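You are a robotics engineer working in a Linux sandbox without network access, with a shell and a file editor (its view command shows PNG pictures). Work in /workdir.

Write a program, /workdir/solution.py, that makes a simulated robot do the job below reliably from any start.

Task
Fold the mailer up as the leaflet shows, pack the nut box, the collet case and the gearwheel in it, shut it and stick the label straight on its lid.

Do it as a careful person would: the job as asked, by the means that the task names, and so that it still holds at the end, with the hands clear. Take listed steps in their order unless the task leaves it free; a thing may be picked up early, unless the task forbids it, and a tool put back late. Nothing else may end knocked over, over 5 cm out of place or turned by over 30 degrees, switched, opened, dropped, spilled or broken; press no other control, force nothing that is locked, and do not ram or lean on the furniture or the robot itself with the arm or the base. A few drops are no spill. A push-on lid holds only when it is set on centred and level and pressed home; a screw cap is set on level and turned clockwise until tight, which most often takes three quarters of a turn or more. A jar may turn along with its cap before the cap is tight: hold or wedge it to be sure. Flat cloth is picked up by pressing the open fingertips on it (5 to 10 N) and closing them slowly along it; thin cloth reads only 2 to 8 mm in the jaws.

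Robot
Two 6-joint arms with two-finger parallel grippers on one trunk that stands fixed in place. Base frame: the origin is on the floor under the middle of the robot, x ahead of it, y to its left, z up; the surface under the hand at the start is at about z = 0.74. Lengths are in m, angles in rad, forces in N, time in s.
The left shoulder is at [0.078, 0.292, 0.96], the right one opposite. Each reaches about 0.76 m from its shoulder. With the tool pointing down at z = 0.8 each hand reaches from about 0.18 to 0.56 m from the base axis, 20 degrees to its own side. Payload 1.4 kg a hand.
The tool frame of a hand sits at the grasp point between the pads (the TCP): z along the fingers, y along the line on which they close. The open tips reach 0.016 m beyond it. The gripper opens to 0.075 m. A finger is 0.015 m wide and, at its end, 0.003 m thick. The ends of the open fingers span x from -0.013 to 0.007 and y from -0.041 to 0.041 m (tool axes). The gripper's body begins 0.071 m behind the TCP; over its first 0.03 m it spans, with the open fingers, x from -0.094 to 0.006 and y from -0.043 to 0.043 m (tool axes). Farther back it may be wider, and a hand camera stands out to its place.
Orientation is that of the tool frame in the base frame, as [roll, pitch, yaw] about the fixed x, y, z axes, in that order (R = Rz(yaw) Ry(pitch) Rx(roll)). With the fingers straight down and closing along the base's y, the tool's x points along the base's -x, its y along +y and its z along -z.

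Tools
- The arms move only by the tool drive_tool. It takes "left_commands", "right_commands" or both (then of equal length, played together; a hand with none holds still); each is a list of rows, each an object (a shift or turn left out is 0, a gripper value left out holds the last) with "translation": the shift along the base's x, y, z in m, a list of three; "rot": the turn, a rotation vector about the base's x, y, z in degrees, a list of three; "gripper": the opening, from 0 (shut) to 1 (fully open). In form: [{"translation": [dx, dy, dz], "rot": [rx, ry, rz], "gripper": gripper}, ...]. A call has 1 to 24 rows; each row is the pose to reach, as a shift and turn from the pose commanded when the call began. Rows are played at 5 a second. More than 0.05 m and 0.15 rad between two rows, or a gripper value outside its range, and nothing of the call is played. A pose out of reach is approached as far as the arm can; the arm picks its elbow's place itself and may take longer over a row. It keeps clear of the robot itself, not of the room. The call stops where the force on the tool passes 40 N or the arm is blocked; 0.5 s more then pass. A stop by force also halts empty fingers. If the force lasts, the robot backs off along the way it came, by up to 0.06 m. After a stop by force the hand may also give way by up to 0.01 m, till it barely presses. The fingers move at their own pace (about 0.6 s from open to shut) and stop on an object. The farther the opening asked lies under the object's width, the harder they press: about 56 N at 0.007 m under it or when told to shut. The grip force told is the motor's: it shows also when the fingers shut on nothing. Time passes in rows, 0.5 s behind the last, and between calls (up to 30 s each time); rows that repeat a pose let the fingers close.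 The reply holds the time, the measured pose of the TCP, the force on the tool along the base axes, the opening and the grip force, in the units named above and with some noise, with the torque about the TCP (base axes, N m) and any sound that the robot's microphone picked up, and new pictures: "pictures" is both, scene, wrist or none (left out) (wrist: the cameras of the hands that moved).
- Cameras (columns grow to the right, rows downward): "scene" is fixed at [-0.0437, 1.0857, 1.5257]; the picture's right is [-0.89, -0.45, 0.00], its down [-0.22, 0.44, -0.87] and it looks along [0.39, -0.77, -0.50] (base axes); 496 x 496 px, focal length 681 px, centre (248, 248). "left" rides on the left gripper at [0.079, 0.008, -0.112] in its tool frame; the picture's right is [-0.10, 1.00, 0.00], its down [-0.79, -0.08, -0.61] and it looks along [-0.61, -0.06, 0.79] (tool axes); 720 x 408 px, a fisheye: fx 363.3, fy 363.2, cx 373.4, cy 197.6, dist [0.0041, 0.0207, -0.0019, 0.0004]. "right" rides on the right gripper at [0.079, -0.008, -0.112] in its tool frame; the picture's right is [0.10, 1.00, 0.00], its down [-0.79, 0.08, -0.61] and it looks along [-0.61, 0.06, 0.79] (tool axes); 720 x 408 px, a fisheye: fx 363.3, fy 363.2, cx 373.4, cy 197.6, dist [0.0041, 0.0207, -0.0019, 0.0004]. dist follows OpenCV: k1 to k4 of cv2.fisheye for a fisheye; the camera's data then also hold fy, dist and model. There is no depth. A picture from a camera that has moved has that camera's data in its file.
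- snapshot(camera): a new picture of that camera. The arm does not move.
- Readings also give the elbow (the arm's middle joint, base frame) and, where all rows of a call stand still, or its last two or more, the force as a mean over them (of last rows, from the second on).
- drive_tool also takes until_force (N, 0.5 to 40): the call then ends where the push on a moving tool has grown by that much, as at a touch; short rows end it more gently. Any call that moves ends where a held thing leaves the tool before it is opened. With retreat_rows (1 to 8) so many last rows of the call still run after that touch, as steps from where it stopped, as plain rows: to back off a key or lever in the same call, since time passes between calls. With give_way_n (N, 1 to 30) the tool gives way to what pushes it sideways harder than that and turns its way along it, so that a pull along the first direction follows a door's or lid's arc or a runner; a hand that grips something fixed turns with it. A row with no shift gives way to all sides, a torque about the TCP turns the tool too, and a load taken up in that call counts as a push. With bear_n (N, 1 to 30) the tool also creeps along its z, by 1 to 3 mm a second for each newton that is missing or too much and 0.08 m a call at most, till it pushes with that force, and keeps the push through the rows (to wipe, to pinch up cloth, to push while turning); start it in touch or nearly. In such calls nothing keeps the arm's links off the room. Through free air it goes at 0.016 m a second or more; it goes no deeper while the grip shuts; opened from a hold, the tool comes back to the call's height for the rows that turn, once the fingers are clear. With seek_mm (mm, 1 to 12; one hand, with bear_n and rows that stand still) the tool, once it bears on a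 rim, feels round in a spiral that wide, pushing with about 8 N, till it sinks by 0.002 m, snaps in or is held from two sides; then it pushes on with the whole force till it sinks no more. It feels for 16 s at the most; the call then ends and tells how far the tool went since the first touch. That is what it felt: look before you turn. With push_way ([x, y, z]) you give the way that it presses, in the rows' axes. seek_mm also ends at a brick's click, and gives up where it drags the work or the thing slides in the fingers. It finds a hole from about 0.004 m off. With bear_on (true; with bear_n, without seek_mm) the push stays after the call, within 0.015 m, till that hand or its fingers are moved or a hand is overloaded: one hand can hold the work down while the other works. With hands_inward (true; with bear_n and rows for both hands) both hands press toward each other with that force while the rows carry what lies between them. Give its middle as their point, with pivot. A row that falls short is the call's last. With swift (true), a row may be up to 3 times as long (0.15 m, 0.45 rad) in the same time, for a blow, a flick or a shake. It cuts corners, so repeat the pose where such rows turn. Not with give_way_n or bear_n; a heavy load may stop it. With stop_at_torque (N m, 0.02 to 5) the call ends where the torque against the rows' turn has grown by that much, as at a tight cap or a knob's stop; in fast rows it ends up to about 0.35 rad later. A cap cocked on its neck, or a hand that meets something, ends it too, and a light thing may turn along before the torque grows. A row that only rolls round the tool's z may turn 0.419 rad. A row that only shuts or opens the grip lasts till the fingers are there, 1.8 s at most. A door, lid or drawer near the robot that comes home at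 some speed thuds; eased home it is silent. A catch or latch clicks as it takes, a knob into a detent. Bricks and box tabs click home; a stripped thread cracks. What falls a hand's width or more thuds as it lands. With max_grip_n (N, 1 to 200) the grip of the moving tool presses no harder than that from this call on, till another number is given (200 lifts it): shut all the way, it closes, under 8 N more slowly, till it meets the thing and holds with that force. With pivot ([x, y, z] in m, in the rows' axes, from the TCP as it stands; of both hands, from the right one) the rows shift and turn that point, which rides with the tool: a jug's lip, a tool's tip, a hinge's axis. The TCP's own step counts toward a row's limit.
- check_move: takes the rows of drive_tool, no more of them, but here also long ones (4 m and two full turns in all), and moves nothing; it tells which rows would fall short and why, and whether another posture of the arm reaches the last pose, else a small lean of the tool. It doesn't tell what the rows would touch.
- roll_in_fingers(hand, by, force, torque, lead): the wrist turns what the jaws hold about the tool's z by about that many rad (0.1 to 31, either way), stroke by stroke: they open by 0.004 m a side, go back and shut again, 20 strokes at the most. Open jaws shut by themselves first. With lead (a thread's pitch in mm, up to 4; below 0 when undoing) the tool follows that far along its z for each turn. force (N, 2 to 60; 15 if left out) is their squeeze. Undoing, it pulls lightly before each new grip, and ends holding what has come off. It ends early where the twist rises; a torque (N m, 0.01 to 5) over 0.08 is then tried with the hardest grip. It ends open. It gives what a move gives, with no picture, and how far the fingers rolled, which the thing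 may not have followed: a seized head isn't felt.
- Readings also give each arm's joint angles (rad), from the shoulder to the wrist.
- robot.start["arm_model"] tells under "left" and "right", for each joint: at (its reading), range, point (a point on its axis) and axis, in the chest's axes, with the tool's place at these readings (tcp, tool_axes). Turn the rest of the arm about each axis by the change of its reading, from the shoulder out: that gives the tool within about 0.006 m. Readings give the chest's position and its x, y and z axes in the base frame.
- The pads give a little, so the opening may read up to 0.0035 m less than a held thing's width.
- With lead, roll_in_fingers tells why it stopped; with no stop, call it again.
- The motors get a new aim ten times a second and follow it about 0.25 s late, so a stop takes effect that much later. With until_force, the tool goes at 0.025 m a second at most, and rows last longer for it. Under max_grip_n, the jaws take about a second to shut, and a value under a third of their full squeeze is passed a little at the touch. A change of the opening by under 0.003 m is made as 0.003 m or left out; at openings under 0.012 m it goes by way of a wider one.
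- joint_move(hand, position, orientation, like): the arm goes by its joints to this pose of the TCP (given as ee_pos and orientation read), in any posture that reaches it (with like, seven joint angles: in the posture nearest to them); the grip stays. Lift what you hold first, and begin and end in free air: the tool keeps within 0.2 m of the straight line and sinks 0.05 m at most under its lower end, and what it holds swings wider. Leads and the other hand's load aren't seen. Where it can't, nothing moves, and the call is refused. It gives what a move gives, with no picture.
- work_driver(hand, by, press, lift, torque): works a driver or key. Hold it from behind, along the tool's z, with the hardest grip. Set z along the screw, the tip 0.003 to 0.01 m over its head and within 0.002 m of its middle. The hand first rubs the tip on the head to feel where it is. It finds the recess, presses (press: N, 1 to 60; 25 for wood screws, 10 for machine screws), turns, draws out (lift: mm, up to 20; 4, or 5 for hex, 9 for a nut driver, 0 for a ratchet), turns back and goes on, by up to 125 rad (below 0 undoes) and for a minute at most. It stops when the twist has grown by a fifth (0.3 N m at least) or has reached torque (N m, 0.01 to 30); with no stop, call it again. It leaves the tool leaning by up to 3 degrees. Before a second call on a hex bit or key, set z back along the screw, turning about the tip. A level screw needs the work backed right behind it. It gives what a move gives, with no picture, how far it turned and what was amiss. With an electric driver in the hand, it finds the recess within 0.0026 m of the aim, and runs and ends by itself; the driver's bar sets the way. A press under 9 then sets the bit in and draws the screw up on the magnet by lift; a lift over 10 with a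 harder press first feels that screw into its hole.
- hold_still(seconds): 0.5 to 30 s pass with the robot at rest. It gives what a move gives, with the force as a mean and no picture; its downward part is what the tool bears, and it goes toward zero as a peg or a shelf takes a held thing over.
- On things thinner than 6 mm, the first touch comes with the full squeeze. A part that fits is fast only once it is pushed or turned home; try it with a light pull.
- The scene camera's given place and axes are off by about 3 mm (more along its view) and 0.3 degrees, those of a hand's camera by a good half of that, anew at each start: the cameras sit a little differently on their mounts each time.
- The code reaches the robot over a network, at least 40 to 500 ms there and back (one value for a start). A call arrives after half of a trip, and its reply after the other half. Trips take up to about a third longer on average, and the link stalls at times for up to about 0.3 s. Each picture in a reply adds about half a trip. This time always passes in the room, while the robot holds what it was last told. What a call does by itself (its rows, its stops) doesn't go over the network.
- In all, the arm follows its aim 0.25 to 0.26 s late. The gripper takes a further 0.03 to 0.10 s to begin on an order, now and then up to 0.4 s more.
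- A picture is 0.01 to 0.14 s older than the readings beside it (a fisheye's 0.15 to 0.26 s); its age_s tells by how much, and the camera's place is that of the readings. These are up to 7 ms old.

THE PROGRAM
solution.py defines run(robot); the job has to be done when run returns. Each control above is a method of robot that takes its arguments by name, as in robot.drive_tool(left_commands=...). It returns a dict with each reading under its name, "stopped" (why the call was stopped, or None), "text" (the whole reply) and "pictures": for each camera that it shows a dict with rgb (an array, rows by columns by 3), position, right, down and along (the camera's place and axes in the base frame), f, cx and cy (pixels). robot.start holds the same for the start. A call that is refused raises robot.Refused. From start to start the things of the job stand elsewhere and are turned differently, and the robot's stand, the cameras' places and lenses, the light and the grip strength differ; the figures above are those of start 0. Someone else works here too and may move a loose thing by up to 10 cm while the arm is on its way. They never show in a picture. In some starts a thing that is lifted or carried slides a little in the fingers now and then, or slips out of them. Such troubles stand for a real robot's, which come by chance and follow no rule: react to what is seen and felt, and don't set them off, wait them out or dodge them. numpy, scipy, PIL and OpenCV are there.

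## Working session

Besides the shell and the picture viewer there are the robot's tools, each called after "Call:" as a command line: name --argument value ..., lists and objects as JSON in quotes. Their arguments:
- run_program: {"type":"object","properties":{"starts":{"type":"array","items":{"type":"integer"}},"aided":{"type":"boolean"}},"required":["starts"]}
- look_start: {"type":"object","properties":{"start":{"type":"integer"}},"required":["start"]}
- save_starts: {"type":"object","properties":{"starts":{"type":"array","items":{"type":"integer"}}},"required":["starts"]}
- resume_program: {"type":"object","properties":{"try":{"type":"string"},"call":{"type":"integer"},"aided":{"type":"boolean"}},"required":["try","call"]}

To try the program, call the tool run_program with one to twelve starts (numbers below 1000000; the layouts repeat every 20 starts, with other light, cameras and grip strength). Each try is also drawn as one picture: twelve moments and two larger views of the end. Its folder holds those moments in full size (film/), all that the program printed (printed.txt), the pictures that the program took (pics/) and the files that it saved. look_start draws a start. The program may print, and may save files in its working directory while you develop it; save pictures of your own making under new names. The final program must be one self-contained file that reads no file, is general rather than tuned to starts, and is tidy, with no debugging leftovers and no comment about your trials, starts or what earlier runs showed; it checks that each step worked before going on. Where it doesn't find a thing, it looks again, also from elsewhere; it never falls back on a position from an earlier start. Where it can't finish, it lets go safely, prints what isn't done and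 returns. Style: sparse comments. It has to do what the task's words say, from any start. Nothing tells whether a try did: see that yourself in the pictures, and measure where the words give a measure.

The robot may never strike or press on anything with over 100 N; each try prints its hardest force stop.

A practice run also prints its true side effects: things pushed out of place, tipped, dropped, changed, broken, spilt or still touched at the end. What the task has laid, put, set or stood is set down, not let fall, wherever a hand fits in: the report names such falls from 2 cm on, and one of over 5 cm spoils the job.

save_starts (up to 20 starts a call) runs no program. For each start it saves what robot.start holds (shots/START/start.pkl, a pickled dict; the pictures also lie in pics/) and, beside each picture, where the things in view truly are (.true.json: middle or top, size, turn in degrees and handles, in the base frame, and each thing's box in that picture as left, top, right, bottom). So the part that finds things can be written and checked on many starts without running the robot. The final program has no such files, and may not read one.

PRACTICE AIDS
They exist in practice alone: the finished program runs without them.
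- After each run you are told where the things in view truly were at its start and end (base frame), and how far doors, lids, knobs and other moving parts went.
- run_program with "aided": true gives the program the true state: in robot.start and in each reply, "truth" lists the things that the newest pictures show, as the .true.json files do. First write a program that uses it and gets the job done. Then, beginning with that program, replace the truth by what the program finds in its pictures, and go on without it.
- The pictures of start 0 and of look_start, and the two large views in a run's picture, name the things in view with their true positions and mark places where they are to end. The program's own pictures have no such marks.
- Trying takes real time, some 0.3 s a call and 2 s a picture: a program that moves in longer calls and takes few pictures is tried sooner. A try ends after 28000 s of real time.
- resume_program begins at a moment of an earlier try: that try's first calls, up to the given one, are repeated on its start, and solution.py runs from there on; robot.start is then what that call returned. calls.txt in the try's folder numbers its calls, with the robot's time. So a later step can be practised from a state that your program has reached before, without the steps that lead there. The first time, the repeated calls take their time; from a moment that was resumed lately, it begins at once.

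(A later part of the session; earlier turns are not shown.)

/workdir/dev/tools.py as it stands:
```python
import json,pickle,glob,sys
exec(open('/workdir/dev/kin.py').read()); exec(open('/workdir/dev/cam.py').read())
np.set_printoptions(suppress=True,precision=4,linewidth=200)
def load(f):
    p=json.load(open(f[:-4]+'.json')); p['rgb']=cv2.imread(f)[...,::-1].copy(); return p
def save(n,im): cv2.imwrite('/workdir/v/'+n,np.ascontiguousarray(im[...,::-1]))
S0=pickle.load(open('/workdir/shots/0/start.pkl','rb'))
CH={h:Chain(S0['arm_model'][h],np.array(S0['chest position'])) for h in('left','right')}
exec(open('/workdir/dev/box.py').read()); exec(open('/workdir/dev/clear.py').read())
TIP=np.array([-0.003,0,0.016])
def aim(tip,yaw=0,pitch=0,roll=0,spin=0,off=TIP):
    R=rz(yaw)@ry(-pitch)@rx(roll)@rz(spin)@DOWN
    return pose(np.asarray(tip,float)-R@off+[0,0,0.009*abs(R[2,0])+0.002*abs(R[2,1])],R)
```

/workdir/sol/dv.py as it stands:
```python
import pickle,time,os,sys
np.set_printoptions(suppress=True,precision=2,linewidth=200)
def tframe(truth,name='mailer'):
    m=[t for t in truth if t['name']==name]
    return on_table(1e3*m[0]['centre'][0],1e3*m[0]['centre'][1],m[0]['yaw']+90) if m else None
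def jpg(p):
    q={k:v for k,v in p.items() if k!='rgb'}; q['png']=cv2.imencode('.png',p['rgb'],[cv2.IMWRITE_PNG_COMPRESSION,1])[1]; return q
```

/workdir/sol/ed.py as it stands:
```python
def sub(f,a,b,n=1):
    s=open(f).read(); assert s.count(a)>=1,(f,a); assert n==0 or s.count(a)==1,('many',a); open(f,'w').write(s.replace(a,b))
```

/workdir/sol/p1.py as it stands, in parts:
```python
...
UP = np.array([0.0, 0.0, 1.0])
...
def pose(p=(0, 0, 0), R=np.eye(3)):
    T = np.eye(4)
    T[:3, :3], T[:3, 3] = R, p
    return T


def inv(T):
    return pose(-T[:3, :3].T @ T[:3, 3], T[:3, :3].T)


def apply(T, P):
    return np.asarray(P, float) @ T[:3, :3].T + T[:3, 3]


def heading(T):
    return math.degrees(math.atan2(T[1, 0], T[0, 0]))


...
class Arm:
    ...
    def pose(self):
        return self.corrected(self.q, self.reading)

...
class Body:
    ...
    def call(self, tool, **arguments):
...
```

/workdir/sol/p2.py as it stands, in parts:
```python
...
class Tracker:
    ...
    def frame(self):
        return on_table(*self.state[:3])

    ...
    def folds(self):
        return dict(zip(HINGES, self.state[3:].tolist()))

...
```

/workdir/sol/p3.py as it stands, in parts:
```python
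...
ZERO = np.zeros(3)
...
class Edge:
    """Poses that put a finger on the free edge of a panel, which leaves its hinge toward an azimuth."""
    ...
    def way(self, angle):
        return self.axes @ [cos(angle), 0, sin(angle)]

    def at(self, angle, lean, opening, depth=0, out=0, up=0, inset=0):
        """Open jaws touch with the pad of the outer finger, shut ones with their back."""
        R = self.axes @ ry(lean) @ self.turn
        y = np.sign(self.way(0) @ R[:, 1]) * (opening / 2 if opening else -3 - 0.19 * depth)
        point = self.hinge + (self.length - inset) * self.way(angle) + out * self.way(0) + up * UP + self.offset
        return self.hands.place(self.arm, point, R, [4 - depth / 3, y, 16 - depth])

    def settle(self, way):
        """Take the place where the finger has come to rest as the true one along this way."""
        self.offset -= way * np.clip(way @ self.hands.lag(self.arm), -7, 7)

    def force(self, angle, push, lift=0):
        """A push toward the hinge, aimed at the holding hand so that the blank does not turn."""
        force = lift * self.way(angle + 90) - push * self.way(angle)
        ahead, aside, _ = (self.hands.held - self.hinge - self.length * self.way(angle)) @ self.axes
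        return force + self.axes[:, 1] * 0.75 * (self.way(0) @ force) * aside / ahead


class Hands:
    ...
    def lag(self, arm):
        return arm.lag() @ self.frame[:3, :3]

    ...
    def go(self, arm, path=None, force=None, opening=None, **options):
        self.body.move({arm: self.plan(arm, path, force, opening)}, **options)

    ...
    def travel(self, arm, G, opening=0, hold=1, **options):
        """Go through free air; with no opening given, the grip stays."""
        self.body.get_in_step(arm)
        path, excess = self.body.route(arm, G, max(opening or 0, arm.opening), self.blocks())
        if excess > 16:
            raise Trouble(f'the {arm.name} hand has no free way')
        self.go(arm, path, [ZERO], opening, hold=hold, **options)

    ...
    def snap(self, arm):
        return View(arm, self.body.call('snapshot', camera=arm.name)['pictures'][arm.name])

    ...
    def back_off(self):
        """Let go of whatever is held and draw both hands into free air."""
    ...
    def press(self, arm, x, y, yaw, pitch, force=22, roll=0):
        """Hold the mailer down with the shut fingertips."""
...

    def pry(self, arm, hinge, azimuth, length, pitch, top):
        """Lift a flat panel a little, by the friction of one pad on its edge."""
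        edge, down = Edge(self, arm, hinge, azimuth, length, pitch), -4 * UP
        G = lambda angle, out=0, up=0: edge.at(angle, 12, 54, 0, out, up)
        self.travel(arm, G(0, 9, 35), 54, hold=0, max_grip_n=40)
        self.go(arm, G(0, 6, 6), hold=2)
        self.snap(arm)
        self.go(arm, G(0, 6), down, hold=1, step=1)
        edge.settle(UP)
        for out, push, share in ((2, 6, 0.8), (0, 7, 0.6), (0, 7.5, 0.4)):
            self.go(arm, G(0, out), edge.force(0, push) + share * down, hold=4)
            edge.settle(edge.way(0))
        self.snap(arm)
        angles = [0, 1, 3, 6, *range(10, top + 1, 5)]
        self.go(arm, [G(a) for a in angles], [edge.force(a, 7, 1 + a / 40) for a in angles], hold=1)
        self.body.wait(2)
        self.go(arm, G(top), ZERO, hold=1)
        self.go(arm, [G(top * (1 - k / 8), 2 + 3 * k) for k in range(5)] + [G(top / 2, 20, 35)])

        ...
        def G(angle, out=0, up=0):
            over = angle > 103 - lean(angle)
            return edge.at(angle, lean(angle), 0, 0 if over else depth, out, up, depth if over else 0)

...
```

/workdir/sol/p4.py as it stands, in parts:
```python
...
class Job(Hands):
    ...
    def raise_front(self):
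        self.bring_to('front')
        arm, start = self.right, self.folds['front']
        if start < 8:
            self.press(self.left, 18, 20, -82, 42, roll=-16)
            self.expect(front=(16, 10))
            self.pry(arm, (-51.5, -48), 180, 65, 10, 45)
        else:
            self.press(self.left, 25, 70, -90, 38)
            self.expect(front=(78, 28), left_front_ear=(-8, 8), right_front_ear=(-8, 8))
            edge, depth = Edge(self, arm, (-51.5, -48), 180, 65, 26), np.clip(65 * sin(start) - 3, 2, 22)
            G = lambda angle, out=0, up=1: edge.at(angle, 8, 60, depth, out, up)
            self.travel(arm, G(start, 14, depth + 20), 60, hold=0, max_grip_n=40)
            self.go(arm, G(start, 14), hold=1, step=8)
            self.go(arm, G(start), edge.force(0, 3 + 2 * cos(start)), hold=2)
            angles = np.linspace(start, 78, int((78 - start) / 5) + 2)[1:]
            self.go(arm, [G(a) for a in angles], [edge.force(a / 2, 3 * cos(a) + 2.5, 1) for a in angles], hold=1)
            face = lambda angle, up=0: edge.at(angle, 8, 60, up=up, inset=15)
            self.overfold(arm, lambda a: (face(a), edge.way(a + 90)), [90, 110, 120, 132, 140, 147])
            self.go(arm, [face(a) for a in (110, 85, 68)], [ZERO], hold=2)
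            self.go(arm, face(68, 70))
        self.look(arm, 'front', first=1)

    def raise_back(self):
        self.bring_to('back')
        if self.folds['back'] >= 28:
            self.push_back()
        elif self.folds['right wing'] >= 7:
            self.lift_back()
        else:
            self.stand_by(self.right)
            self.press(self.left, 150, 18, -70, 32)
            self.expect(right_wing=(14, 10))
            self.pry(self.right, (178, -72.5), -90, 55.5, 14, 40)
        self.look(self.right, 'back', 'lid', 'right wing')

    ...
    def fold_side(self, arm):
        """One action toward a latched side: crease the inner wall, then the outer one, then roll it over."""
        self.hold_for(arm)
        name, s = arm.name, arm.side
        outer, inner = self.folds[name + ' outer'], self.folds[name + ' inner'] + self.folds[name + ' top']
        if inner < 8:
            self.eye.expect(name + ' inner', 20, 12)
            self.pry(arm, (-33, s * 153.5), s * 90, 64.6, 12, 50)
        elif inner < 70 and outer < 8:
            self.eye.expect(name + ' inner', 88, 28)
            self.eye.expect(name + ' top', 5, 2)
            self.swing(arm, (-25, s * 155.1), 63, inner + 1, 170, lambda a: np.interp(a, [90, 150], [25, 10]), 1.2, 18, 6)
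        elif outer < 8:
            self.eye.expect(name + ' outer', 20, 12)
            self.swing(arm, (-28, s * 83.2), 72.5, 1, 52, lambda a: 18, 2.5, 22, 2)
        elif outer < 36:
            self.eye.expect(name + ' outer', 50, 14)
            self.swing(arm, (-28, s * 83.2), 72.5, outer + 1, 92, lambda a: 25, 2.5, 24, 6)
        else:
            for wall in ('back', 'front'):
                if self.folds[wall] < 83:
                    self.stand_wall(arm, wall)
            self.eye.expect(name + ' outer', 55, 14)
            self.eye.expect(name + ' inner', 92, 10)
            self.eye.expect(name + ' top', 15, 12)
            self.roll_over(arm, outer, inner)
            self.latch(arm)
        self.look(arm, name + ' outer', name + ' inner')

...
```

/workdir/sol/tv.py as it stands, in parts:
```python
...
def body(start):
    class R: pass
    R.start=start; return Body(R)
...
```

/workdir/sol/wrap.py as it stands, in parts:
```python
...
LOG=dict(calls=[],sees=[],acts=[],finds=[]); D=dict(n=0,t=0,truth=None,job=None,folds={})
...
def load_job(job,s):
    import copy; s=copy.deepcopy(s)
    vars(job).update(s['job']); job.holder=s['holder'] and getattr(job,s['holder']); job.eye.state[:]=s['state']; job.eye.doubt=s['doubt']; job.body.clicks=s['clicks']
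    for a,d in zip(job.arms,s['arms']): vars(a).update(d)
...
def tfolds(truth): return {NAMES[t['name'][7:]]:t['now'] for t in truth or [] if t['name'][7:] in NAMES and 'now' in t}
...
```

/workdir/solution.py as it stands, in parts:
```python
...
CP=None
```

View /workdir/v/a.png

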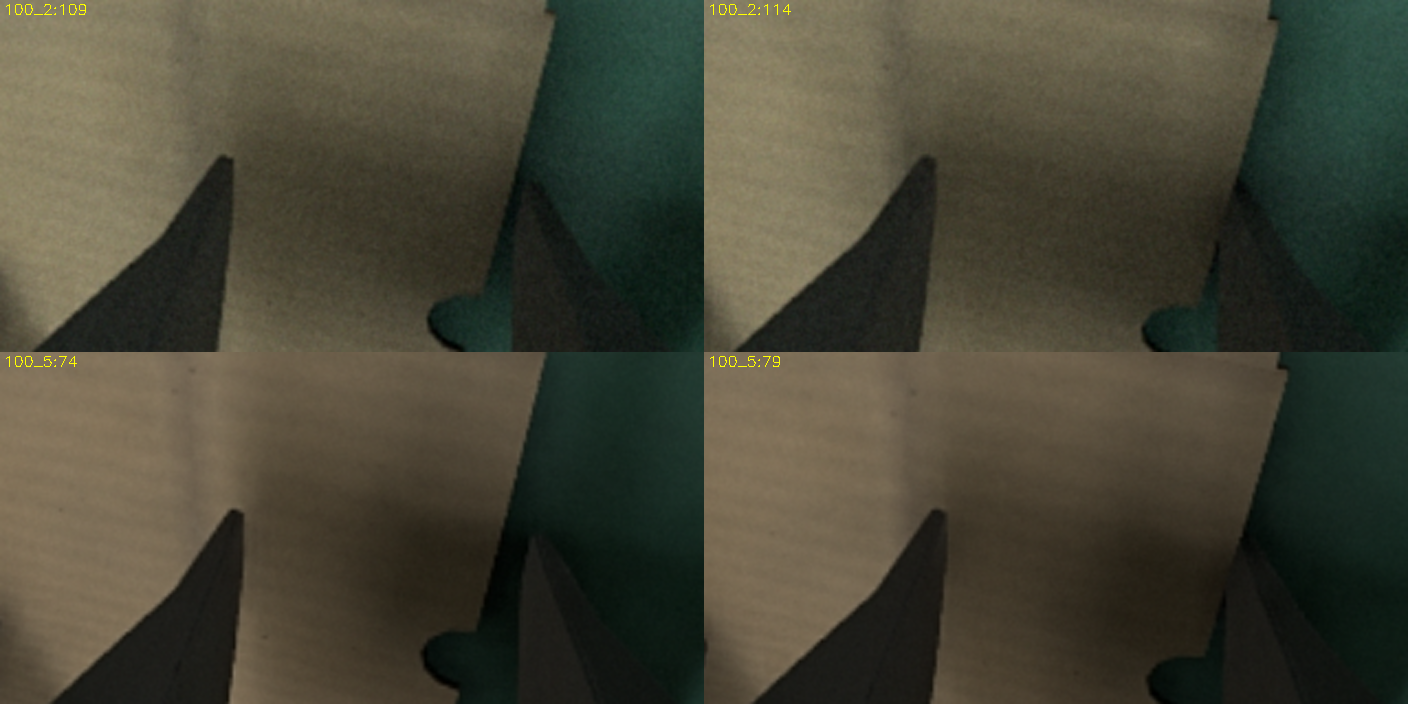

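```bash
cd /workdir/sol; export OMP_NUM_THREADS=1; cat > x1.py <<'E'
def run(robot):
    start=CP['start']
    class R:
        def __getattr__(s,k): return start if k=='start' else getattr(robot,k)
    LOG['start']=start; j=D['job']=Job(R()); load_job(j,CP['cp']); D['n']=CP['n']; arm=j.right
    def truth():
        j.body.call('snapshot',camera='scene'); m=[t for t in D['truth'] if t['name']=='mailer'][0]; return tframe(D['truth']),tfolds(D['truth']),m.get('tilt',0)
    T0=truth()[0]; gauge=j.frame@inv(T0)
    def trial(y=-48,push=7,aim=0.75,lean=12,pitch=10,downs=(3.2,2.4,1.6),A=(0,1,3,6,10,14),lift=1,sink=0):
        edge=Edge(j,arm,(-51.5,y),180,65,pitch); G=lambda a,out=0,up=0:edge.at(a,lean,54,0,out,up)
        def F(a,p,l=0):
            f=edge.force(a,p,l); f[1]*=aim/0.75; return f
        j.travel(arm,G(0,8,22),54,hold=0,max_grip_n=40); j.go(arm,G(0,6,6),hold=1); j.go(arm,G(0,6),-4*UP,hold=1,step=1); edge.settle(UP)
        z=lambda:apply(arm.pose(),arm.contact)[2]; z0=z(); o=''
        for k,d in enumerate(downs):
            j.go(arm,G(0,2*(k==0),-sink),F(0,push)-d*UP,hold=4); edge.settle(edge.way(0)); o+=' %.1f'%(z()-z0)
        j.go(arm,[G(a) for a in A],[F(a,push,lift+a/40) for a in A],hold=1); lag=j.lag(arm); T,f,tilt=truth()
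        j.go(arm,G(A[-1],0,2),ZERO,hold=1); j.go(arm,[G(A[-1],6,4),G(A[-1],12,12)]); T,f2,_=truth(); j.frame=gauge@T
        return f"rise{o} lag {lag.round().tolist()} front {f['front']:.0f}>{f2['front']:.0f} tilt {tilt:.0f} yaw {heading(T):.0f}"
    for k in TRIALS:
        try: print(k,trial(**k))
        except Trouble as e: print(k,str(e)[:70]); j.back_off(); j.frame=gauge@truth()[0]; j.press(j.left,18,20,-82,42,roll=-16)
TRIALS=[{},dict(aim=0),dict(lean=4),dict(lean=20),dict(pitch=1),dict(downs=(4,)),dict(downs=(6,6),sink=1),dict(push=5),dict(push=9),dict(A=(0,5,14)),dict(A=(0,0,0,.5,1,1.5,2,3,4,6,8,11,14)),dict(y=-25),dict(aim=0.3,pitch=3,lean=6,downs=(4,4))]
E
./mk cp=100_start2:105 x=x1.py
```

```text
resume at call 105 raising the front wall
```

Call:
resume_program --try "100_start2" --call 105 --aided true

```text
start 2: the program ran to its end; ended at 481 s after 141 calls; force stops 0; side effects: spares box is still touched; picture: runs/101_start2/film.png
truly, at the start (base frame, m): mailer middle [0.296, -0.203, 0.741], turned -60.0 degrees; nut box middle [0.288, 0.187, 0.748], turned -130.0 degrees; mailer inside top [0.299, -0.201, 0.743], turned -60.0 degrees; collet case middle [0.292, 0.31, 0.748], turned -179.0 degrees; gearwheel middle [0.255, 0.098, 0.748], turned 174.0 degrees; label middle [0.46, -0.38, 0.806], turned -90.0 degrees; mailer back wall middle [0.368, -0.161, 0.741], turned to -0.0 degrees (shut 90.0, open 0.0); mailer right back ear middle [0.418, -0.25, 0.741], turned to 0.0 degrees (shut 90.0, open 0.0); mailer right outer wall middle [0.354, -0.303, 0.741], turned to -0.0 degrees (shut 90.0, open 0.0); mailer left inner wall middle [0.202, -0.042, 0.741], turned to -0.0 degrees (shut 90.0, open 0.0); mailer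 front wall middle [0.223, -0.245, 0.741], turned to 0.0 degrees (shut 90.0, open 0.0); mailer right wall top middle [0.372, -0.334, 0.741], turned to -0.0 degrees (shut 90.0, open 0.0); mailer lid middle [0.439, -0.119, 0.741], turned to -0.0 degrees (shut 90.0, open 0.0); mailer left back ear middle [0.315, -0.073, 0.741], turned to 0.0 degrees (shut 90.0, open 0.0); mailer left wall top middle [0.219, -0.072, 0.741], turned to -0.0 degrees (shut 90.0, open 0.0); mailer right front ear middle [0.276, -0.333, 0.741], turned to -0.0 degrees (shut 90.0, open 0.0)
truly, at the end (base frame, m): mailer middle [0.364, -0.165, 0.741], turned -87.0 degrees; nut box middle [0.288, 0.187, 0.748], turned -130.0 degrees; mailer inside top [0.368, -0.165, 0.743], turned -87.0 degrees; collet case middle [0.292, 0.31, 0.748], turned -179.0 degrees; gearwheel middle [0.36, 0.217, 0.748], turned -175.0 degrees; label middle [0.46, -0.38, 0.806], turned -90.0 degrees; mailer front wall middle [0.28, -0.17, 0.742], turned to 0.1 degrees (shut 90.0, open 0.0); mailer back wall middle [0.448, -0.16, 0.742], turned to 0.0 degrees (shut 90.0, open 0.0); mailer right front ear middle [0.287, -0.272, 0.742], turned to 0.0 degrees (shut 90.0, open 0.0); mailer left outer wall middle [0.357, -0.049, 0.742], turned to 0.2 degrees (shut 90.0, open 0.0); mailer left back ear middle [0.44, -0.058, 0.742], turned to 0.5 degrees (shut 90.0, open 0.0); mailer left wall top middle [0.355, -0.013, 0.742], turned to -0.0 degrees (shut 90.0, open 0.0); mailer left front ear middle [0.275, -0.068, 0.742], turned to 0.0 degrees (shut 90.0, open 0.0); mailer right outer wall middle [0.37, -0.281, 0.742], turned to 0.0 degrees (shut 90.0, open 0.0); mailer lid middle [0.53, -0.155, 0.742], turned to -0.0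 degrees (shut 90.0, open 0.0); mailer right back ear middle [0.452, -0.263, 0.742], turned to 0.1 degrees (shut 90.0, open 0.0)
truly, parts that move: mailer back wall turns from 90 (shut) to 0 (open) degrees: -0 at the start, -0 to -0 on the way, 0 at the end; mailer right back ear turns from 90 (shut) to 0 (open) degrees: 0 at the start, 0 to 0.1 on the way, 0.1 at the end; mailer right outer wall turns from 90 (shut) to 0 (open) degrees: -0 at the start, -0 to 0.1 on the way, 0 at the end; mailer left inner wall turns from 90 (shut) to 0 (open) degrees: -0 at the start, -0 to -0 on the way, 0 at the end; mailer front wall turns from 90 (shut) to 0 (open) degrees: 0 at the start, -0.1 to 10.7 on the way, 0.1 at the end; mailer right wall top turns from 90 (shut) to 0 (open) degrees: -0 at the start, -0 to 0.2 on the way, 0.2 at the end; mailer lid turns from 90 (shut) to 0 (open) degrees: -0 at the start, -0 to 0.1 on the way, -0 at the end; mailer left back ear turns from 90 (shut) to 0 (open) degrees: 0 at the start, 0 to 0.6 on the way, 0.5 at the end
{} rise 2.0 1.4 1.5 lag [-64.0, -34.0, -23.0] front 0>0 tilt 0 yaw 3
{'aim': 0} rise 1.3 1.1 1.3 lag [-57.0, -19.0, -20.0] front -0>-0 tilt 0 yaw 3
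{'lean': 4} rise 0.7 0.7 0.8 lag [0.0, 0.0, 3.0] front 10>0 tilt 0 yaw 3
{'lean': 20} rise 1.9 1.8 1.8 lag [-58.0, -36.0, -29.0] front -0>-0 tilt 0 yaw 3
{'pitch': 1} rise 1.6 1.3 1.5 lag [0.0, -2.0, 2.0] front 10>0 tilt 0 yaw 3
{'downs': (4,)} rise 1.7 lag [-63.0, -33.0, -23.0] front 0>0 tilt 0 yaw 3
{'downs': (6, 6), 'sink': 1} rise 0.7 1.1 lag [-66.0, -34.0, -26.0] front 0>0 tilt 0 yaw 3
{'push': 5} rise 1.1 1.0 1.1 lag [-47.0, -25.0, -17.0] front 1>1 tilt 0 yaw 3
{'push': 9} rise 2.3 1.5 1.5 lag [-78.0, -41.0, -30.0] front -0>-0 tilt 0 yaw 3
{'A': (0, 5, 14)} rise 1.2 1.3 1.4 lag [-64.0, -34.0, -25.0] front 0>0 tilt 0 yaw 3
{'A': (0, 0, 0, 0.5, 1, 1.5, 2, 3, 4, 6, 8, 11, 14)} rise 1.3 1.0 1.3 lag [-67.0, -35.0, -26.0] front 0>0 tilt 0 yaw 3
{'y': -25} rise 1.1 1.1 1.2 lag [-57.0, -30.0, -21.0] front 0>0 tilt 0 yaw 3
{'aim': 0.3, 'pitch': 3, 'lean': 6, 'downs': (4, 4)} rise 1.5 1.0 lag [0.0, 0.0, 2.0] front 11>0 tilt 0 yaw 3
```

```bash
cd /workdir/sol; export OMP_NUM_THREADS=1; sed -i '$d' x1.py; echo "TRIALS=[dict(lean=l,pitch=p) for l,p in((6,2),(3,2),(0,2),(-3,2),(10,2),(14,2),(6,-6),(6,8),(6,14),(3,14),(9,14),(0,14),(4,22))]+[dict(lean=6,pitch=2,push=4.5),dict(lean=6,pitch=2,downs=(3,)),dict(lean=6,pitch=2,aim=1.3)]" >> x1.py
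./mk cp=100_start5:70 x=x1.py
```

```text
resume at call 70 raising the front wall
```

Call:
resume_program --try "100_start5" --call 70 --aided true

```text
start 5: the program ran to its end; ended at 459 s after 189 calls; force stops 0; side effects: spares box is still touched; picture: runs/102_start5/film.png
truly, at the start (base frame, m): mailer middle [0.337, 0.044, 0.741], turned -88.0 degrees; nut box middle [0.216, 0.332, 0.748], turned 170.0 degrees; mailer inside top [0.341, 0.044, 0.743], turned -88.0 degrees; collet case middle [0.333, 0.468, 0.748], turned 109.0 degrees; gearwheel middle [0.373, 0.391, 0.748], turned 47.0 degrees; label middle [0.46, -0.18, 0.806], turned -90.0 degrees; red gear guard middle [0.24, -0.485, 0.765], turned -90.0 degrees; spindle gear middle [0.35, -0.543, 0.767], turned 0.0 degrees; mailer left inner wall middle [0.332, 0.23, 0.741], turned to -0.0 degrees (shut 90.0, open 0.0); mailer left wall top middle [0.333, 0.195, 0.741], turned to -0.0 degrees (shut 90.0, open 0.0); motor module middle [0.14, -0.481, 0.766], turned -90.0 degrees; leaflet middle [0.534, 0.405, 0.873], turned -90.0 degrees; mailer left outer wall middle [0.334, 0.159, 0.741], turned to -0.0 degrees (shut 90.0, open 0.0); mailer right inner wall middle [0.342, -0.143, 0.741], turned to -0.0 degrees (shut 90.0, open 0.0); mailer left front ear middle [0.252, 0.144, 0.741], turned to -0.0 degrees (shut 90.0, open 0.0); headstock middle [0.169, -0.575, 0.776], turned -90.0 degrees
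truly, at the end (base frame, m): mailer middle [0.343, 0.054, 0.741], turned -90.0 degrees; nut box middle [0.216, 0.332, 0.748], turned 170.0 degrees; mailer inside top [0.347, 0.054, 0.743], turned -90.0 degrees; collet case middle [0.333, 0.468, 0.748], turned 109.0 degrees; gearwheel middle [0.279, 0.401, 0.748], turned 37.0 degrees; label middle [0.46, -0.18, 0.806], turned -90.0 degrees; mailer front wall middle [0.259, 0.054, 0.742], turned to 0.1 degrees (shut 90.0, open 0.0); mailer back wall middle [0.427, 0.054, 0.741], turned to 0.0 degrees (shut 90.0, open 0.0); mailer right front ear middle [0.26, -0.049, 0.742], turned to 0.1 degrees (shut 90.0, open 0.0); mailer left outer wall middle [0.342, 0.17, 0.742], turned to 0.0 degrees (shut 90.0, open 0.0); mailer left back ear middle [0.425, 0.157, 0.742], turned to 0.0 degrees (shut 90.0, open 0.0); mailer left wall top middle [0.342, 0.206, 0.742], turned to 0.0 degrees (shut 90.0, open 0.0); mailer left front ear middle [0.26, 0.156, 0.742], turned to 0.3 degrees (shut 90.0, open 0.0); mailer right outer wall middle [0.343, -0.062, 0.741], turned to 0.0 degrees (shut 90.0, open 0.0); mailer lid middle [0.509, 0.055, 0.741], turned to -0.0 degrees (shut 90.0, open 0.0); mailer right back ear middle [0.426, -0.048, 0.742], turned to 0.1 degrees (shut 90.0, open 0.0)
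truly, parts that move: mailer left inner wall turns from 90 (shut) to 0 (open) degrees: -0 at the start, -0 to -0 on the way, -0 at the end; mailer left wall top turns from 90 (shut) to 0 (open) degrees: -0 at the start, -0 to -0 on the way, 0 at the end; mailer left outer wall turns from 90 (shut) to 0 (open) degrees: -0 at the start, -0 to -0 on the way, 0 at the end; mailer right inner wall turns from 90 (shut) to 0 (open) degrees: -0 at the start, -0 to -0 on the way, 0 at the end; mailer left front ear turns from 90 (shut) to 0 (open) degrees: -0 at the start, -0 to 0.3 on the way, 0.3 at the end; mailer right front ear turns from 90 (shut) to 0 (open) degrees: -0 at the start, -0 to 0.1 on the way, 0.1 at the end; mailer right wall top turns from 90 (shut) to 0 (open) degrees: -0 at the start, -0 to -0 on the way, -0 at the end; mailer right outer wall turns from 90 (shut) to 0 (open) degrees: -0 at the start, -0 to -0 on the way, 0 at the end
{'lean': 6, 'pitch': 2} rise 0.1 -0.0 0.3 lag [1.0, -3.0, 6.0] front 8>0 tilt 0 yaw 0
{'lean': 3, 'pitch': 2} rise 0.2 0.1 0.1 lag [1.0, -3.0, 7.0] front 8>0 tilt 0 yaw 0
{'lean': 0, 'pitch': 2} rise -0.5 0.8 0.9 lag [-45.0, -33.0, -3.0] front 1>1 tilt 0 yaw 0
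{'lean': -3, 'pitch': 2} right hand out of reach, approached as far as the arm can: row 1 (row 
{'lean': 10, 'pitch': 2} rise 0.6 0.3 0.4 lag [1.0, -4.0, 5.0] front 9>-0 tilt 0 yaw 0
{'lean': 14, 'pitch': 2} rise 0.5 0.8 0.7 lag [1.0, -4.0, 6.0] front 8>0 tilt 0 yaw 0
{'lean': 6, 'pitch': -6} rise 0.6 0.2 0.2 lag [1.0, -10.0, 7.0] front 8>0 tilt 0 yaw 0
{'lean': 6, 'pitch': 8} rise 0.3 0.0 0.2 lag [1.0, -3.0, 4.0] front 10>-0 tilt 0 yaw 0
{'lean': 6, 'pitch': 14} rise 0.8 0.7 0.7 lag [-45.0, -32.0, -12.0] front 0>0 tilt 0 yaw 0
{'lean': 3, 'pitch': 14} rise 0.5 0.6 0.5 lag [-48.0, -34.0, -15.0] front 0>0 tilt 0 yaw 0
{'lean': 9, 'pitch': 14} rise 0.6 0.5 0.7 lag [-43.0, -33.0, -17.0] front 0>0 tilt 0 yaw 0
{'lean': 0, 'pitch': 14} rise 8.7 11.4 12.3 lag [-37.0, -26.0, -3.0] front 0>0 tilt 0 yaw 0
{'lean': 4, 'pitch': 22} rise 0.9 0.8 0.7 lag [-47.0, -30.0, -17.0] front 0>0 tilt 0 yaw 0
{'lean': 6, 'pitch': 2, 'push': 4.5} rise 0.4 0.2 0.3 lag [1.0, -2.0, 6.0] front 8>0 tilt 0 yaw 0
{'lean': 6, 'pitch': 2, 'downs': (3,)} rise 0.8 lag [3.0, -3.0, 6.0] front 8>0 tilt 0 yaw 0
{'lean': 6, 'pitch': 2, 'aim': 1.3} rise 0.9 0.6 0.8 lag [-14.0, -22.0, 2.0] front 0>0 tilt 0 yaw 0
```

```bash
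cd /workdir/sol; export OMP_NUM_THREADS=1 OPENBLAS_NUM_THREADS=1
python3 - <<'E'
from ed import sub
sub('p3.py',"""        self.go(arm, G(0, 6, 6), hold=2)
        self.snap(arm)
""","""        self.go(arm, G(0, 6, 6), hold=1)
""")
sub('p3.py',"""        for out, push, share in ((2, 6, 0.8), (0, 7, 0.6), (0, 7.5, 0.4)):
            self.go(arm, G(0, out), edge.force(0, push) + share * down, hold=4)
            edge.settle(edge.way(0))
        self.snap(arm)
""","""        for out, share in ((2, 0.8), (0, 0.5)):
            self.go(arm, G(0, out), edge.force(0, 6.5) + share * down, hold=4)
            edge.settle(edge.way(0))
""")
sub('p3.py',"[edge.force(a, 7, 1 + a / 40) for a in angles]","[edge.force(a, 6.5, 1 + a / 35) for a in angles]")
sub('p3.py',"0.75 * (self.way(0)","0.5 * (self.way(0)")
sub('p3.py',"edge.at(angle, 12, 54, 0, out, up)","edge.at(angle, 9, 54, 0, out, up)")
sub('p3.py',"def pry(self, arm, hinge, azimuth, length, pitch, top):","def pry(self, arm, hinge, azimuth, length, top):")
sub('p3.py',"Edge(self, arm, hinge, azimuth, length, pitch), -4 * UP","Edge(self, arm, hinge, azimuth, length, 1), -4 * UP")
sub('p4.py',"180, 65, 10, 45)","180, 65, 50)")
sub('p4.py',"-90, 55.5, 14, 40)","-90, 55.5, 40)")
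sub('p4.py',"64.6, 12, 50)","64.6, 50)")
E
ONLY='pry' STOP='left side' python3 dry.py 0 2 5 6 9 12 13 17 4 16
```

```text
0  lx 0.61 calls 377 t 1060; 2 cc lx 0.46 calls 437 t 1216; 5 c lx 0.46 calls 408 t 1149; 6 c lx 0.61 calls 377 t 1062; 9 c lx 0.56 calls 407 t 1129; 12 c lx 0.51 calls 405 t 1143; 13  lx 0.56 calls 396 t 1103; 17 cc lx 0.46 calls 426 t 1206; 4 c lx 0.51 calls 395 t 1112; 16 c lx 0.61 calls 390 t 1095; fold_side.pry r label 2:9 5:9 17:9
raise_back.pry r disp 2:11 5:11 12:11 17:11 4:11
raise_front.pry r CMD 5:3 9:13 12:2
```

```bash
cd /workdir/sol; export OMP_NUM_THREADS=1 OPENBLAS_NUM_THREADS=1
python3 - <<'E'
from ed import sub
sub('p4.py',"""        arm, start = self.right, self.folds['front']
        if start < 8:
            self.press(self.left, 18, 20, -82, 42, roll=-16)
""","""        self.press(self.left, 18, 62, -86, 40, roll=-8)
        arm, start = self.right, self.folds['front']
        if start < 8:
""")
sub('p4.py',"""            self.press(self.left, 25, 70, -90, 38)
""","")
sub('p3.py',"0.5 * (self.way(0)","0.45 * (self.way(0)")
sub('p3.py',"length, 1), -4","length, 2), -4")
E
ONLY='^raise_front' STOP='front wall' python3 dry.py 0 2 5 6 9 12 13 17 4 16 | sed 's/.*; //'; ./mk TMAX=1250 LAST=9
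```

```text
raise_front.bring_to.slide l dev2 17:-6
raise_front.bring_to.slide l dev5 2:-10
raise_front.bring_to.slide l slab 13:2
raise_front.bring_to.slide r dev2 12:-6
raise_front.bring_to.slide r label 2:11
raise_front.pry r CMD 5:3 12:5
```

```bash
cd /workdir/sol; export OMP_NUM_THREADS=1 OPENBLAS_NUM_THREADS=1
sed -i 's/18, 62, -86, 40, roll=-8)/20, 68, -86, 41, roll=-14)/' p4.py
ONLY='^raise_front.(pr|[lr] )' STOP='front wall' python3 dry.py 2 5 12 17 | sed 's/.*; //'; ./mk TMAX=1250 LAST=9
```

```text
raise_front.pry r CMD 5:9 12:12
```

Call:
run_program --starts '[9,2,5,14]' --aided true

```text
start 9: the program ran to its end; ended at 338 s after 151 calls; force stops 0; side effects: spares box is still touched; picture: runs/103_start9/film.png
truly, at the start (base frame, m): mailer middle [0.38, -0.086, 0.741], turned -84.0 degrees; nut box middle [0.446, 0.284, 0.748], turned 22.0 degrees; mailer inside top [0.384, -0.085, 0.743], turned -84.0 degrees; collet case middle [0.367, 0.377, 0.748], turned -94.0 degrees; gearwheel middle [0.304, 0.219, 0.748], turned -131.0 degrees; label middle [0.56, -0.28, 0.806], turned -90.0 degrees; mailer left inner wall middle [0.36, 0.1, 0.741], turned to -0.0 degrees (shut 90.0, open 0.0); mailer front wall middle [0.296, -0.095, 0.741], turned to 0.0 degrees (shut 90.0, open 0.0); mailer left wall top middle [0.364, 0.065, 0.741], turned to -0.0 degrees (shut 90.0, open 0.0); mailer left front ear middle [0.287, 0.007, 0.741], turned to -0.0 degrees (shut 90.0, open 0.0); mailer left outer wall middle [0.367, 0.03, 0.741], turned to -0.0 degrees (shut 90.0, open 0.0); mailer right front ear middle [0.308, -0.197, 0.741], turned to -0.0 degrees (shut 90.0, open 0.0); mailer left back ear middle [0.451,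 0.025, 0.741], turned to 0.0 degrees (shut 90.0, open 0.0); mailer right outer wall middle [0.392, -0.201, 0.741], turned to -0.0 degrees (shut 90.0, open 0.0); mailer back wall middle [0.463, -0.077, 0.741], turned to -0.0 degrees (shut 90.0, open 0.0); leaflet middle [0.634, 0.293, 0.873], turned -91.0 degrees
truly, at the end (base frame, m): mailer middle [0.403, -0.069, 0.741], turned -82.0 degrees; nut box middle [0.446, 0.284, 0.748], turned 22.0 degrees; mailer inside top [0.407, -0.069, 0.743], turned -82.0 degrees; collet case middle [0.367, 0.377, 0.748], turned -94.0 degrees; gearwheel middle [0.31, 0.256, 0.748], turned -142.0 degrees; label middle [0.56, -0.28, 0.806], turned -90.0 degrees; mailer left outer wall middle [0.387, 0.046, 0.742], turned to 0.1 degrees (shut 90.0, open 0.0); mailer left back ear middle [0.471, 0.043, 0.742], turned to 0.1 degrees (shut 90.0, open 0.0); mailer left wall top middle [0.382, 0.081, 0.742], turned to -0.0 degrees (shut 90.0, open 0.0); mailer back wall middle [0.486, -0.058, 0.742], turned to 0.0 degrees (shut 90.0, open 0.0); mailer left front ear middle [0.307, 0.021, 0.742], turned to 0.2 degrees (shut 90.0, open 0.0); mailer left inner wall middle [0.378, 0.116, 0.742], turned to -0.0 degrees (shut 90.0, open 0.0); mailer front wall middle [0.32, -0.081, 0.742], turned to 0.0 degrees (shut 90.0, open 0.0); mailer left lid wing middle [0.554, 0.048, 0.742], turned to 0.1 degrees (shut 90.0, open 0.0); mailer lid middle [0.568, -0.047, 0.742], turned to -0.0 degrees (shut 90.0, open 0.0); mailer right inner wall middle [0.428, -0.255, 0.742], turned to -0.0 degrees (shut 90.0, open 0.0)
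truly, parts that move: mailer left inner wall turns from 90 (shut) to 0 (open) degrees: -0 at the start, -0 to -0 on the way, -0 at the end; mailer front wall turns from 90 (shut) to 0 (open) degrees: 0 at the start, -0.1 to 0.7 on the way, 0 at the end; mailer left wall top turns from 90 (shut) to 0 (open) degrees: -0 at the start, -0 to -0 on the way, -0 at the end; mailer left front ear turns from 90 (shut) to 0 (open) degrees: -0 at the start, -0 to 0.2 on the way, 0.2 at the end; mailer left outer wall turns from 90 (shut) to 0 (open) degrees: -0 at the start, -0 to 0.1 on the way, 0.1 at the end; mailer right front ear turns from 90 (shut) to 0 (open) degrees: -0 at the start, -0.2 to -0 on the way, 0 at the end; mailer left back ear turns from 90 (shut) to 0 (open) degrees: 0 at the start, 0 to 0.1 on the way, 0.1 at the end; mailer right outer wall turns from 90 (shut) to 0 (open) degrees: -0 at the start, -0 to 0.1 on the way, 0.1 at the end
NOT DONE raising the front wall t338 troubles 0

start 2: the program ran to its end; ended at 444 s after 172 calls; force stops 0; side effects: spares box is still touched; picture: runs/103_start2/film.png
truly, at the start (base frame, m): mailer middle [0.296, -0.203, 0.741], turned -60.0 degrees; nut box middle [0.288, 0.187, 0.748], turned -130.0 degrees; mailer inside top [0.299, -0.201, 0.743], turned -60.0 degrees; collet case middle [0.292, 0.31, 0.748], turned -179.0 degrees; gearwheel middle [0.255, 0.098, 0.748], turned 174.0 degrees; label middle [0.46, -0.38, 0.806], turned -90.0 degrees; mailer back wall middle [0.368, -0.161, 0.741], turned to -0.0 degrees (shut 90.0, open 0.0); mailer right back ear middle [0.418, -0.25, 0.741], turned to 0.0 degrees (shut 90.0, open 0.0); mailer right outer wall middle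 [0.354, -0.303, 0.741], turned to -0.0 degrees (shut 90.0, open 0.0); mailer left inner wall middle [0.202, -0.042, 0.741], turned to -0.0 degrees (shut 90.0, open 0.0); mailer front wall middle [0.223, -0.245, 0.741], turned to 0.0 degrees (shut 90.0, open 0.0); mailer right wall top middle [0.372, -0.334, 0.741], turned to -0.0 degrees (shut 90.0, open 0.0); mailer lid middle [0.439, -0.119, 0.741], turned to -0.0 degrees (shut 90.0, open 0.0); mailer left back ear middle [0.315, -0.073, 0.741], turned to 0.0 degrees (shut 90.0, open 0.0); mailer left wall top middle [0.219, -0.072, 0.741], turned to -0.0 degrees (shut 90.0, open 0.0); mailer right front ear middle [0.276, -0.333, 0.741], turned to -0.0 degrees (shut 90.0, open 0.0)
truly, at the end (base frame, m): mailer middle [0.368, -0.168, 0.741], turned -84.0 degrees; nut box middle [0.288, 0.187, 0.748], turned -130.0 degrees; mailer inside top [0.372, -0.167, 0.743], turned -84.0 degrees; collet case middle [0.292, 0.31, 0.748], turned -179.0 degrees; gearwheel middle [0.359, 0.238, 0.748], turned -175.0 degrees; label middle [0.46, -0.38, 0.806], turned -90.0 degrees; mailer left outer wall middle [0.355, -0.052, 0.742], turned to 0.5 degrees (shut 90.0, open 0.0); mailer left back ear middle [0.438, -0.056, 0.742], turned to 1.4 degrees (shut 90.0, open 0.0); mailer left wall top middle [0.351, -0.017, 0.742], turned to 0.1 degrees (shut 90.0, open 0.0); mailer back wall middle [0.451, -0.158, 0.742], turned to 0.0 degrees (shut 90.0, open 0.0); mailer left inner wall middle [0.347, 0.018, 0.743], turned to 0.0 degrees (shut 90.0, open 0.0); mailer left front ear middle [0.274, -0.075, 0.742], turned to 0.8 degrees (shut 90.0, open 0.0); mailer front wall middle [0.285, -0.177, 0.742], turned to -0.0 degrees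 (shut 90.0, open 0.0); mailer left lid wing middle [0.522, -0.054, 0.742], turned to 1.3 degrees (shut 90.0, open 0.0); mailer lid middle [0.533, -0.149, 0.742], turned to 0.0 degrees (shut 90.0, open 0.0); mailer right inner wall middle [0.389, -0.353, 0.742], turned to -0.0 degrees (shut 90.0, open 0.0)
truly, parts that move: mailer back wall turns from 90 (shut) to 0 (open) degrees: -0 at the start, -0 to 0.2 on the way, 0 at the end; mailer right back ear turns from 90 (shut) to 0 (open) degrees: 0 at the start, 0 to 0 on the way, 0 at the end; mailer right outer wall turns from 90 (shut) to 0 (open) degrees: -0 at the start, -0 to 0.1 on the way, 0 at the end; mailer left inner wall turns from 90 (shut) to 0 (open) degrees: -0 at the start, -0 to -0 on the way, 0 at the end; mailer front wall turns from 90 (shut) to 0 (open) degrees: 0 at the start, -0.1 to 0.1 on the way, -0 at the end; mailer right wall top turns from 90 (shut) to 0 (open) degrees: -0 at the start, -0.1 to 0.1 on the way, -0 at the end; mailer lid turns from 90 (shut) to 0 (open) degrees: -0 at the start, -0.1 to 0.3 on the way, 0 at the end; mailer left back ear turns from 90 (shut) to 0 (open) degrees: 0 at the start, 0 to 1.4 on the way, 1.4 at the end
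NOT DONE raising the front wall t444 troubles 0

start 5: the program ran to its end; ended at 352 s after 143 calls; force stops 0; side effects: spares box is still touched; picture: runs/103_start5/film.png
truly, at the start (base frame, m): mailer middle [0.337, 0.044, 0.741], turned -88.0 degrees; nut box middle [0.216, 0.332, 0.748], turned 170.0 degrees; mailer inside top [0.341, 0.044, 0.743], turned -88.0 degrees; collet case middle [0.333, 0.468, 0.748], turned 109.0 degrees; gearwheel middle [0.373, 0.391, 0.748], turned 47.0 degrees; label middle [0.46, -0.18, 0.806], turned -90.0 degrees; red gear guard middle [0.24, -0.485, 0.765], turned -90.0 degrees; spindle gear middle [0.35, -0.543, 0.767], turned 0.0 degrees; mailer left inner wall middle [0.332, 0.23, 0.741], turned to -0.0 degrees (shut 90.0, open 0.0); mailer left wall top middle [0.333, 0.195, 0.741], turned to -0.0 degrees (shut 90.0, open 0.0); motor module middle [0.14, -0.481, 0.766], turned -90.0 degrees; leaflet middle [0.534, 0.405, 0.873], turned -90.0 degrees; mailer left outer wall middle [0.334, 0.159, 0.741], turned to -0.0 degrees (shut 90.0, open 0.0); mailer right inner wall middle [0.342, -0.143, 0.741], turned to -0.0 degrees (shut 90.0, open 0.0); mailer left front ear middle [0.252, 0.144, 0.741], turned to -0.0 degrees (shut 90.0, open 0.0); headstock middle [0.169, -0.575, 0.776], turned -90.0 degrees
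truly, at the end (base frame, m): mailer middle [0.356, 0.041, 0.741], turned -83.0 degrees; nut box middle [0.216, 0.332, 0.748], turned 170.0 degrees; mailer inside top [0.36, 0.042, 0.743], turned -83.0 degrees; collet case middle [0.333, 0.468, 0.748], turned 109.0 degrees; gearwheel middle [0.279, 0.401, 0.748], turned 37.0 degrees; label middle [0.46, -0.18, 0.806], turned -90.0 degrees; mailer left outer wall middle [0.341, 0.156, 0.742], turned to 0.5 degrees (shut 90.0, open 0.0); mailer left back ear middle [0.425, 0.153, 0.742], turned to 0.4 degrees (shut 90.0, open 0.0); mailer left wall top middle [0.337, 0.192, 0.742], turned to 0.0 degrees (shut 90.0, open 0.0); mailer back wall middle [0.439, 0.052, 0.742], turned to 0.0 degrees (shut 90.0, open 0.0); mailer left inner wall middle [0.332, 0.226, 0.742], turned to 0.0 degrees (shut 90.0, open 0.0); mailer left front ear middle [0.261, 0.132, 0.742], turned to 0.1 degrees (shut 90.0, open 0.0); mailer front wall middle [0.273, 0.03, 0.742], turned to 0.0 degrees (shut 90.0, open 0.0); mailer left lid wing middle [0.509, 0.157, 0.742], turned to 0.4 degrees (shut 90.0, open 0.0); mailer lid middle [0.521, 0.062, 0.742], turned to -0.0 degrees (shut 90.0, open 0.0); mailer right inner wall middle [0.38, -0.144, 0.742], turned to 0.0 degrees (shut 90.0, open 0.0)
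truly, parts that move: mailer left inner wall turns from 90 (shut) to 0 (open) degrees: -0 at the start, -0 to -0 on the way, 0 at the end; mailer left wall top turns from 90 (shut) to 0 (open) degrees: -0 at the start, -0 to -0 on the way, 0 at the end; mailer left outer wall turns from 90 (shut) to 0 (open) degrees: -0 at the start, -0 to 0.5 on the way, 0.5 at the end; mailer right inner wall turns from 90 (shut) to 0 (open) degrees: -0 at the start, -0 to -0 on the way, 0 at the end; mailer left front ear turns from 90 (shut) to 0 (open) degrees: -0 at the start, -0 to 0.2 on the way, 0.1 at the end; mailer right front ear turns from 90 (shut) to 0 (open) degrees: -0 at the start, -0 to 0.1 on the way, 0.1 at the end; mailer right wall top turns from 90 (shut) to 0 (open) degrees: -0 at the start, -0 to -0 on the way, 0 at the end; mailer right outer wall turns from 90 (shut) to 0 (open) degrees: -0 at the start, -0 to 0.1 on the way, 0.1 at the end
NOT DONE raising the front wall t351 troubles 0

start 14: the program ran to its end; ended at 335 s after 150 calls; force stops 0; side effects: spares box is still touched; picture: runs/103_start14/film.png
truly, at the start (base frame, m): mailer middle [0.4, -0.089, 0.741], turned -108.0 degrees; nut box middle [0.391, 0.203, 0.748], turned 142.0 degrees; mailer inside top [0.403, -0.09, 0.743], turned -108.0 degrees; collet case middle [0.435, 0.286, 0.748], turned 78.0 degrees; gearwheel middle [0.397, 0.403, 0.748], turned 139.0 degrees; label middle [0.61, -0.28, 0.806], turned -90.0 degrees; mailer right front ear middle [0.289, -0.16, 0.741], turned to -0.0 degrees (shut 90.0, open 0.0); mailer front wall middle [0.32, -0.062, 0.741], turned to 0.0 degrees (shut 90.0, open 0.0); mailer right outer wall middle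 [0.363, -0.199, 0.741], turned to -0.0 degrees (shut 90.0, open 0.0); mailer right wall top middle [0.352, -0.233, 0.741], turned to -0.0 degrees (shut 90.0, open 0.0); mailer right inner wall middle [0.341, -0.266, 0.741], turned to -0.0 degrees (shut 90.0, open 0.0); mailer right back ear middle [0.446, -0.212, 0.741], turned to 0.0 degrees (shut 90.0, open 0.0); mailer back wall middle [0.48, -0.115, 0.741], turned to -0.0 degrees (shut 90.0, open 0.0); mailer left front ear middle [0.354, 0.035, 0.741], turned to -0.0 degrees (shut 90.0, open 0.0); mailer left outer wall middle [0.436, 0.021, 0.741], turned to -0.0 degrees (shut 90.0, open 0.0); mailer left back ear middle [0.51, -0.017, 0.741], turned to 0.0 degrees (shut 90.0, open 0.0)
truly, at the end (base frame, m): mailer middle [0.444, -0.065, 0.741], turned -84.0 degrees; nut box middle [0.35, 0.258, 0.748], turned 141.0 degrees; mailer inside top [0.448, -0.064, 0.743], turned -84.0 degrees; collet case middle [0.435, 0.286, 0.748], turned 78.0 degrees; gearwheel middle [0.397, 0.403, 0.748], turned 139.0 degrees; label middle [0.61, -0.28, 0.806], turned -90.0 degrees; mailer left outer wall middle [0.431, 0.051, 0.742], turned to 0.6 degrees (shut 90.0, open 0.0); mailer left back ear middle [0.515, 0.046, 0.742], turned to 1.3 degrees (shut 90.0, open 0.0); mailer left wall top middle [0.427, 0.086, 0.742], turned to 0.2 degrees (shut 90.0, open 0.0); mailer back wall middle [0.528, -0.055, 0.742], turned to 0.0 degrees (shut 90.0, open 0.0); mailer left inner wall middle [0.423, 0.121, 0.743], turned to 0.2 degrees (shut 90.0, open 0.0); mailer left front ear middle [0.35, 0.028, 0.742], turned to 1.0 degrees (shut 90.0, open 0.0); mailer front wall middle [0.361, -0.074, 0.742], turned to 0.1 degrees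 (shut 90.0, open 0.0); mailer left lid wing middle [0.598, 0.049, 0.742], turned to 1.4 degrees (shut 90.0, open 0.0); mailer lid middle [0.609, -0.046, 0.742], turned to -0.0 degrees (shut 90.0, open 0.0); mailer right inner wall middle [0.465, -0.25, 0.742], turned to -0.0 degrees (shut 90.0, open 0.0)
truly, parts that move: mailer right front ear turns from 90 (shut) to 0 (open) degrees: -0 at the start, -0 to 0.2 on the way, -0 at the end; mailer front wall turns from 90 (shut) to 0 (open) degrees: 0 at the start, 0 to 0.1 on the way, 0.1 at the end; mailer right outer wall turns from 90 (shut) to 0 (open) degrees: -0 at the start, -0 to 0.3 on the way, 0.2 at the end; mailer right wall top turns from 90 (shut) to 0 (open) degrees: -0 at the start, -0.2 to -0 on the way, -0.1 at the end; mailer right inner wall turns from 90 (shut) to 0 (open) degrees: -0 at the start, -0.3 to -0 on the way, -0 at the end; mailer right back ear turns from 90 (shut) to 0 (open) degrees: 0 at the start, 0 to 1.1 on the way, 0.4 at the end; mailer back wall turns from 90 (shut) to 0 (open) degrees: -0 at the start, -0 to -0 on the way, 0 at the end; mailer left front ear turns from 90 (shut) to 0 (open) degrees: -0 at the start, -0 to 1 on the way, 1 at the end
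NOT DONE raising the front wall t335 troubles 0
```

```bash
cd /workdir/sol; export OMP_NUM_THREADS=1; python3 rp.py 103 a | cut -c1-1200; python3 rp.py 103 s | cut -c1-700
```

```text
== 103_start2 NOT DONE raising the front wall t444
0@0  | 1@22  | 2@36  | 2@88  | 2@102  | 2@116  | 2@130  | 2@144  | 2@158 
== 103_start5 NOT DONE raising the front wall t351
0@0  | 1@20  | 2@33  | 2@66  | 2@80  | 2@93  | 2@106  | 2@119  | 2@131 
== 103_start9 NOT DONE raising the front wall t338
0@0  | 1@20  | 2@33  | 2@67  | 2@81  | 2@95  | 2@109  | 2@123  | 2@137 
== 103_start14 NOT DONE raising the front wall t335
0@0  | 1@19  | 2@32  | 2@66  | 2@80  | 2@94  | 2@108  | 2@122  | 2@136 
== 103_start2 NOT DONE raising the front wall t444
17 
== 103_start5 NOT DONE raising the front wall t351
16 
== 103_start9 NOT DONE raising the front wall t338
16 
== 103_start14 NOT DONE raising the front wall t335
16 
```

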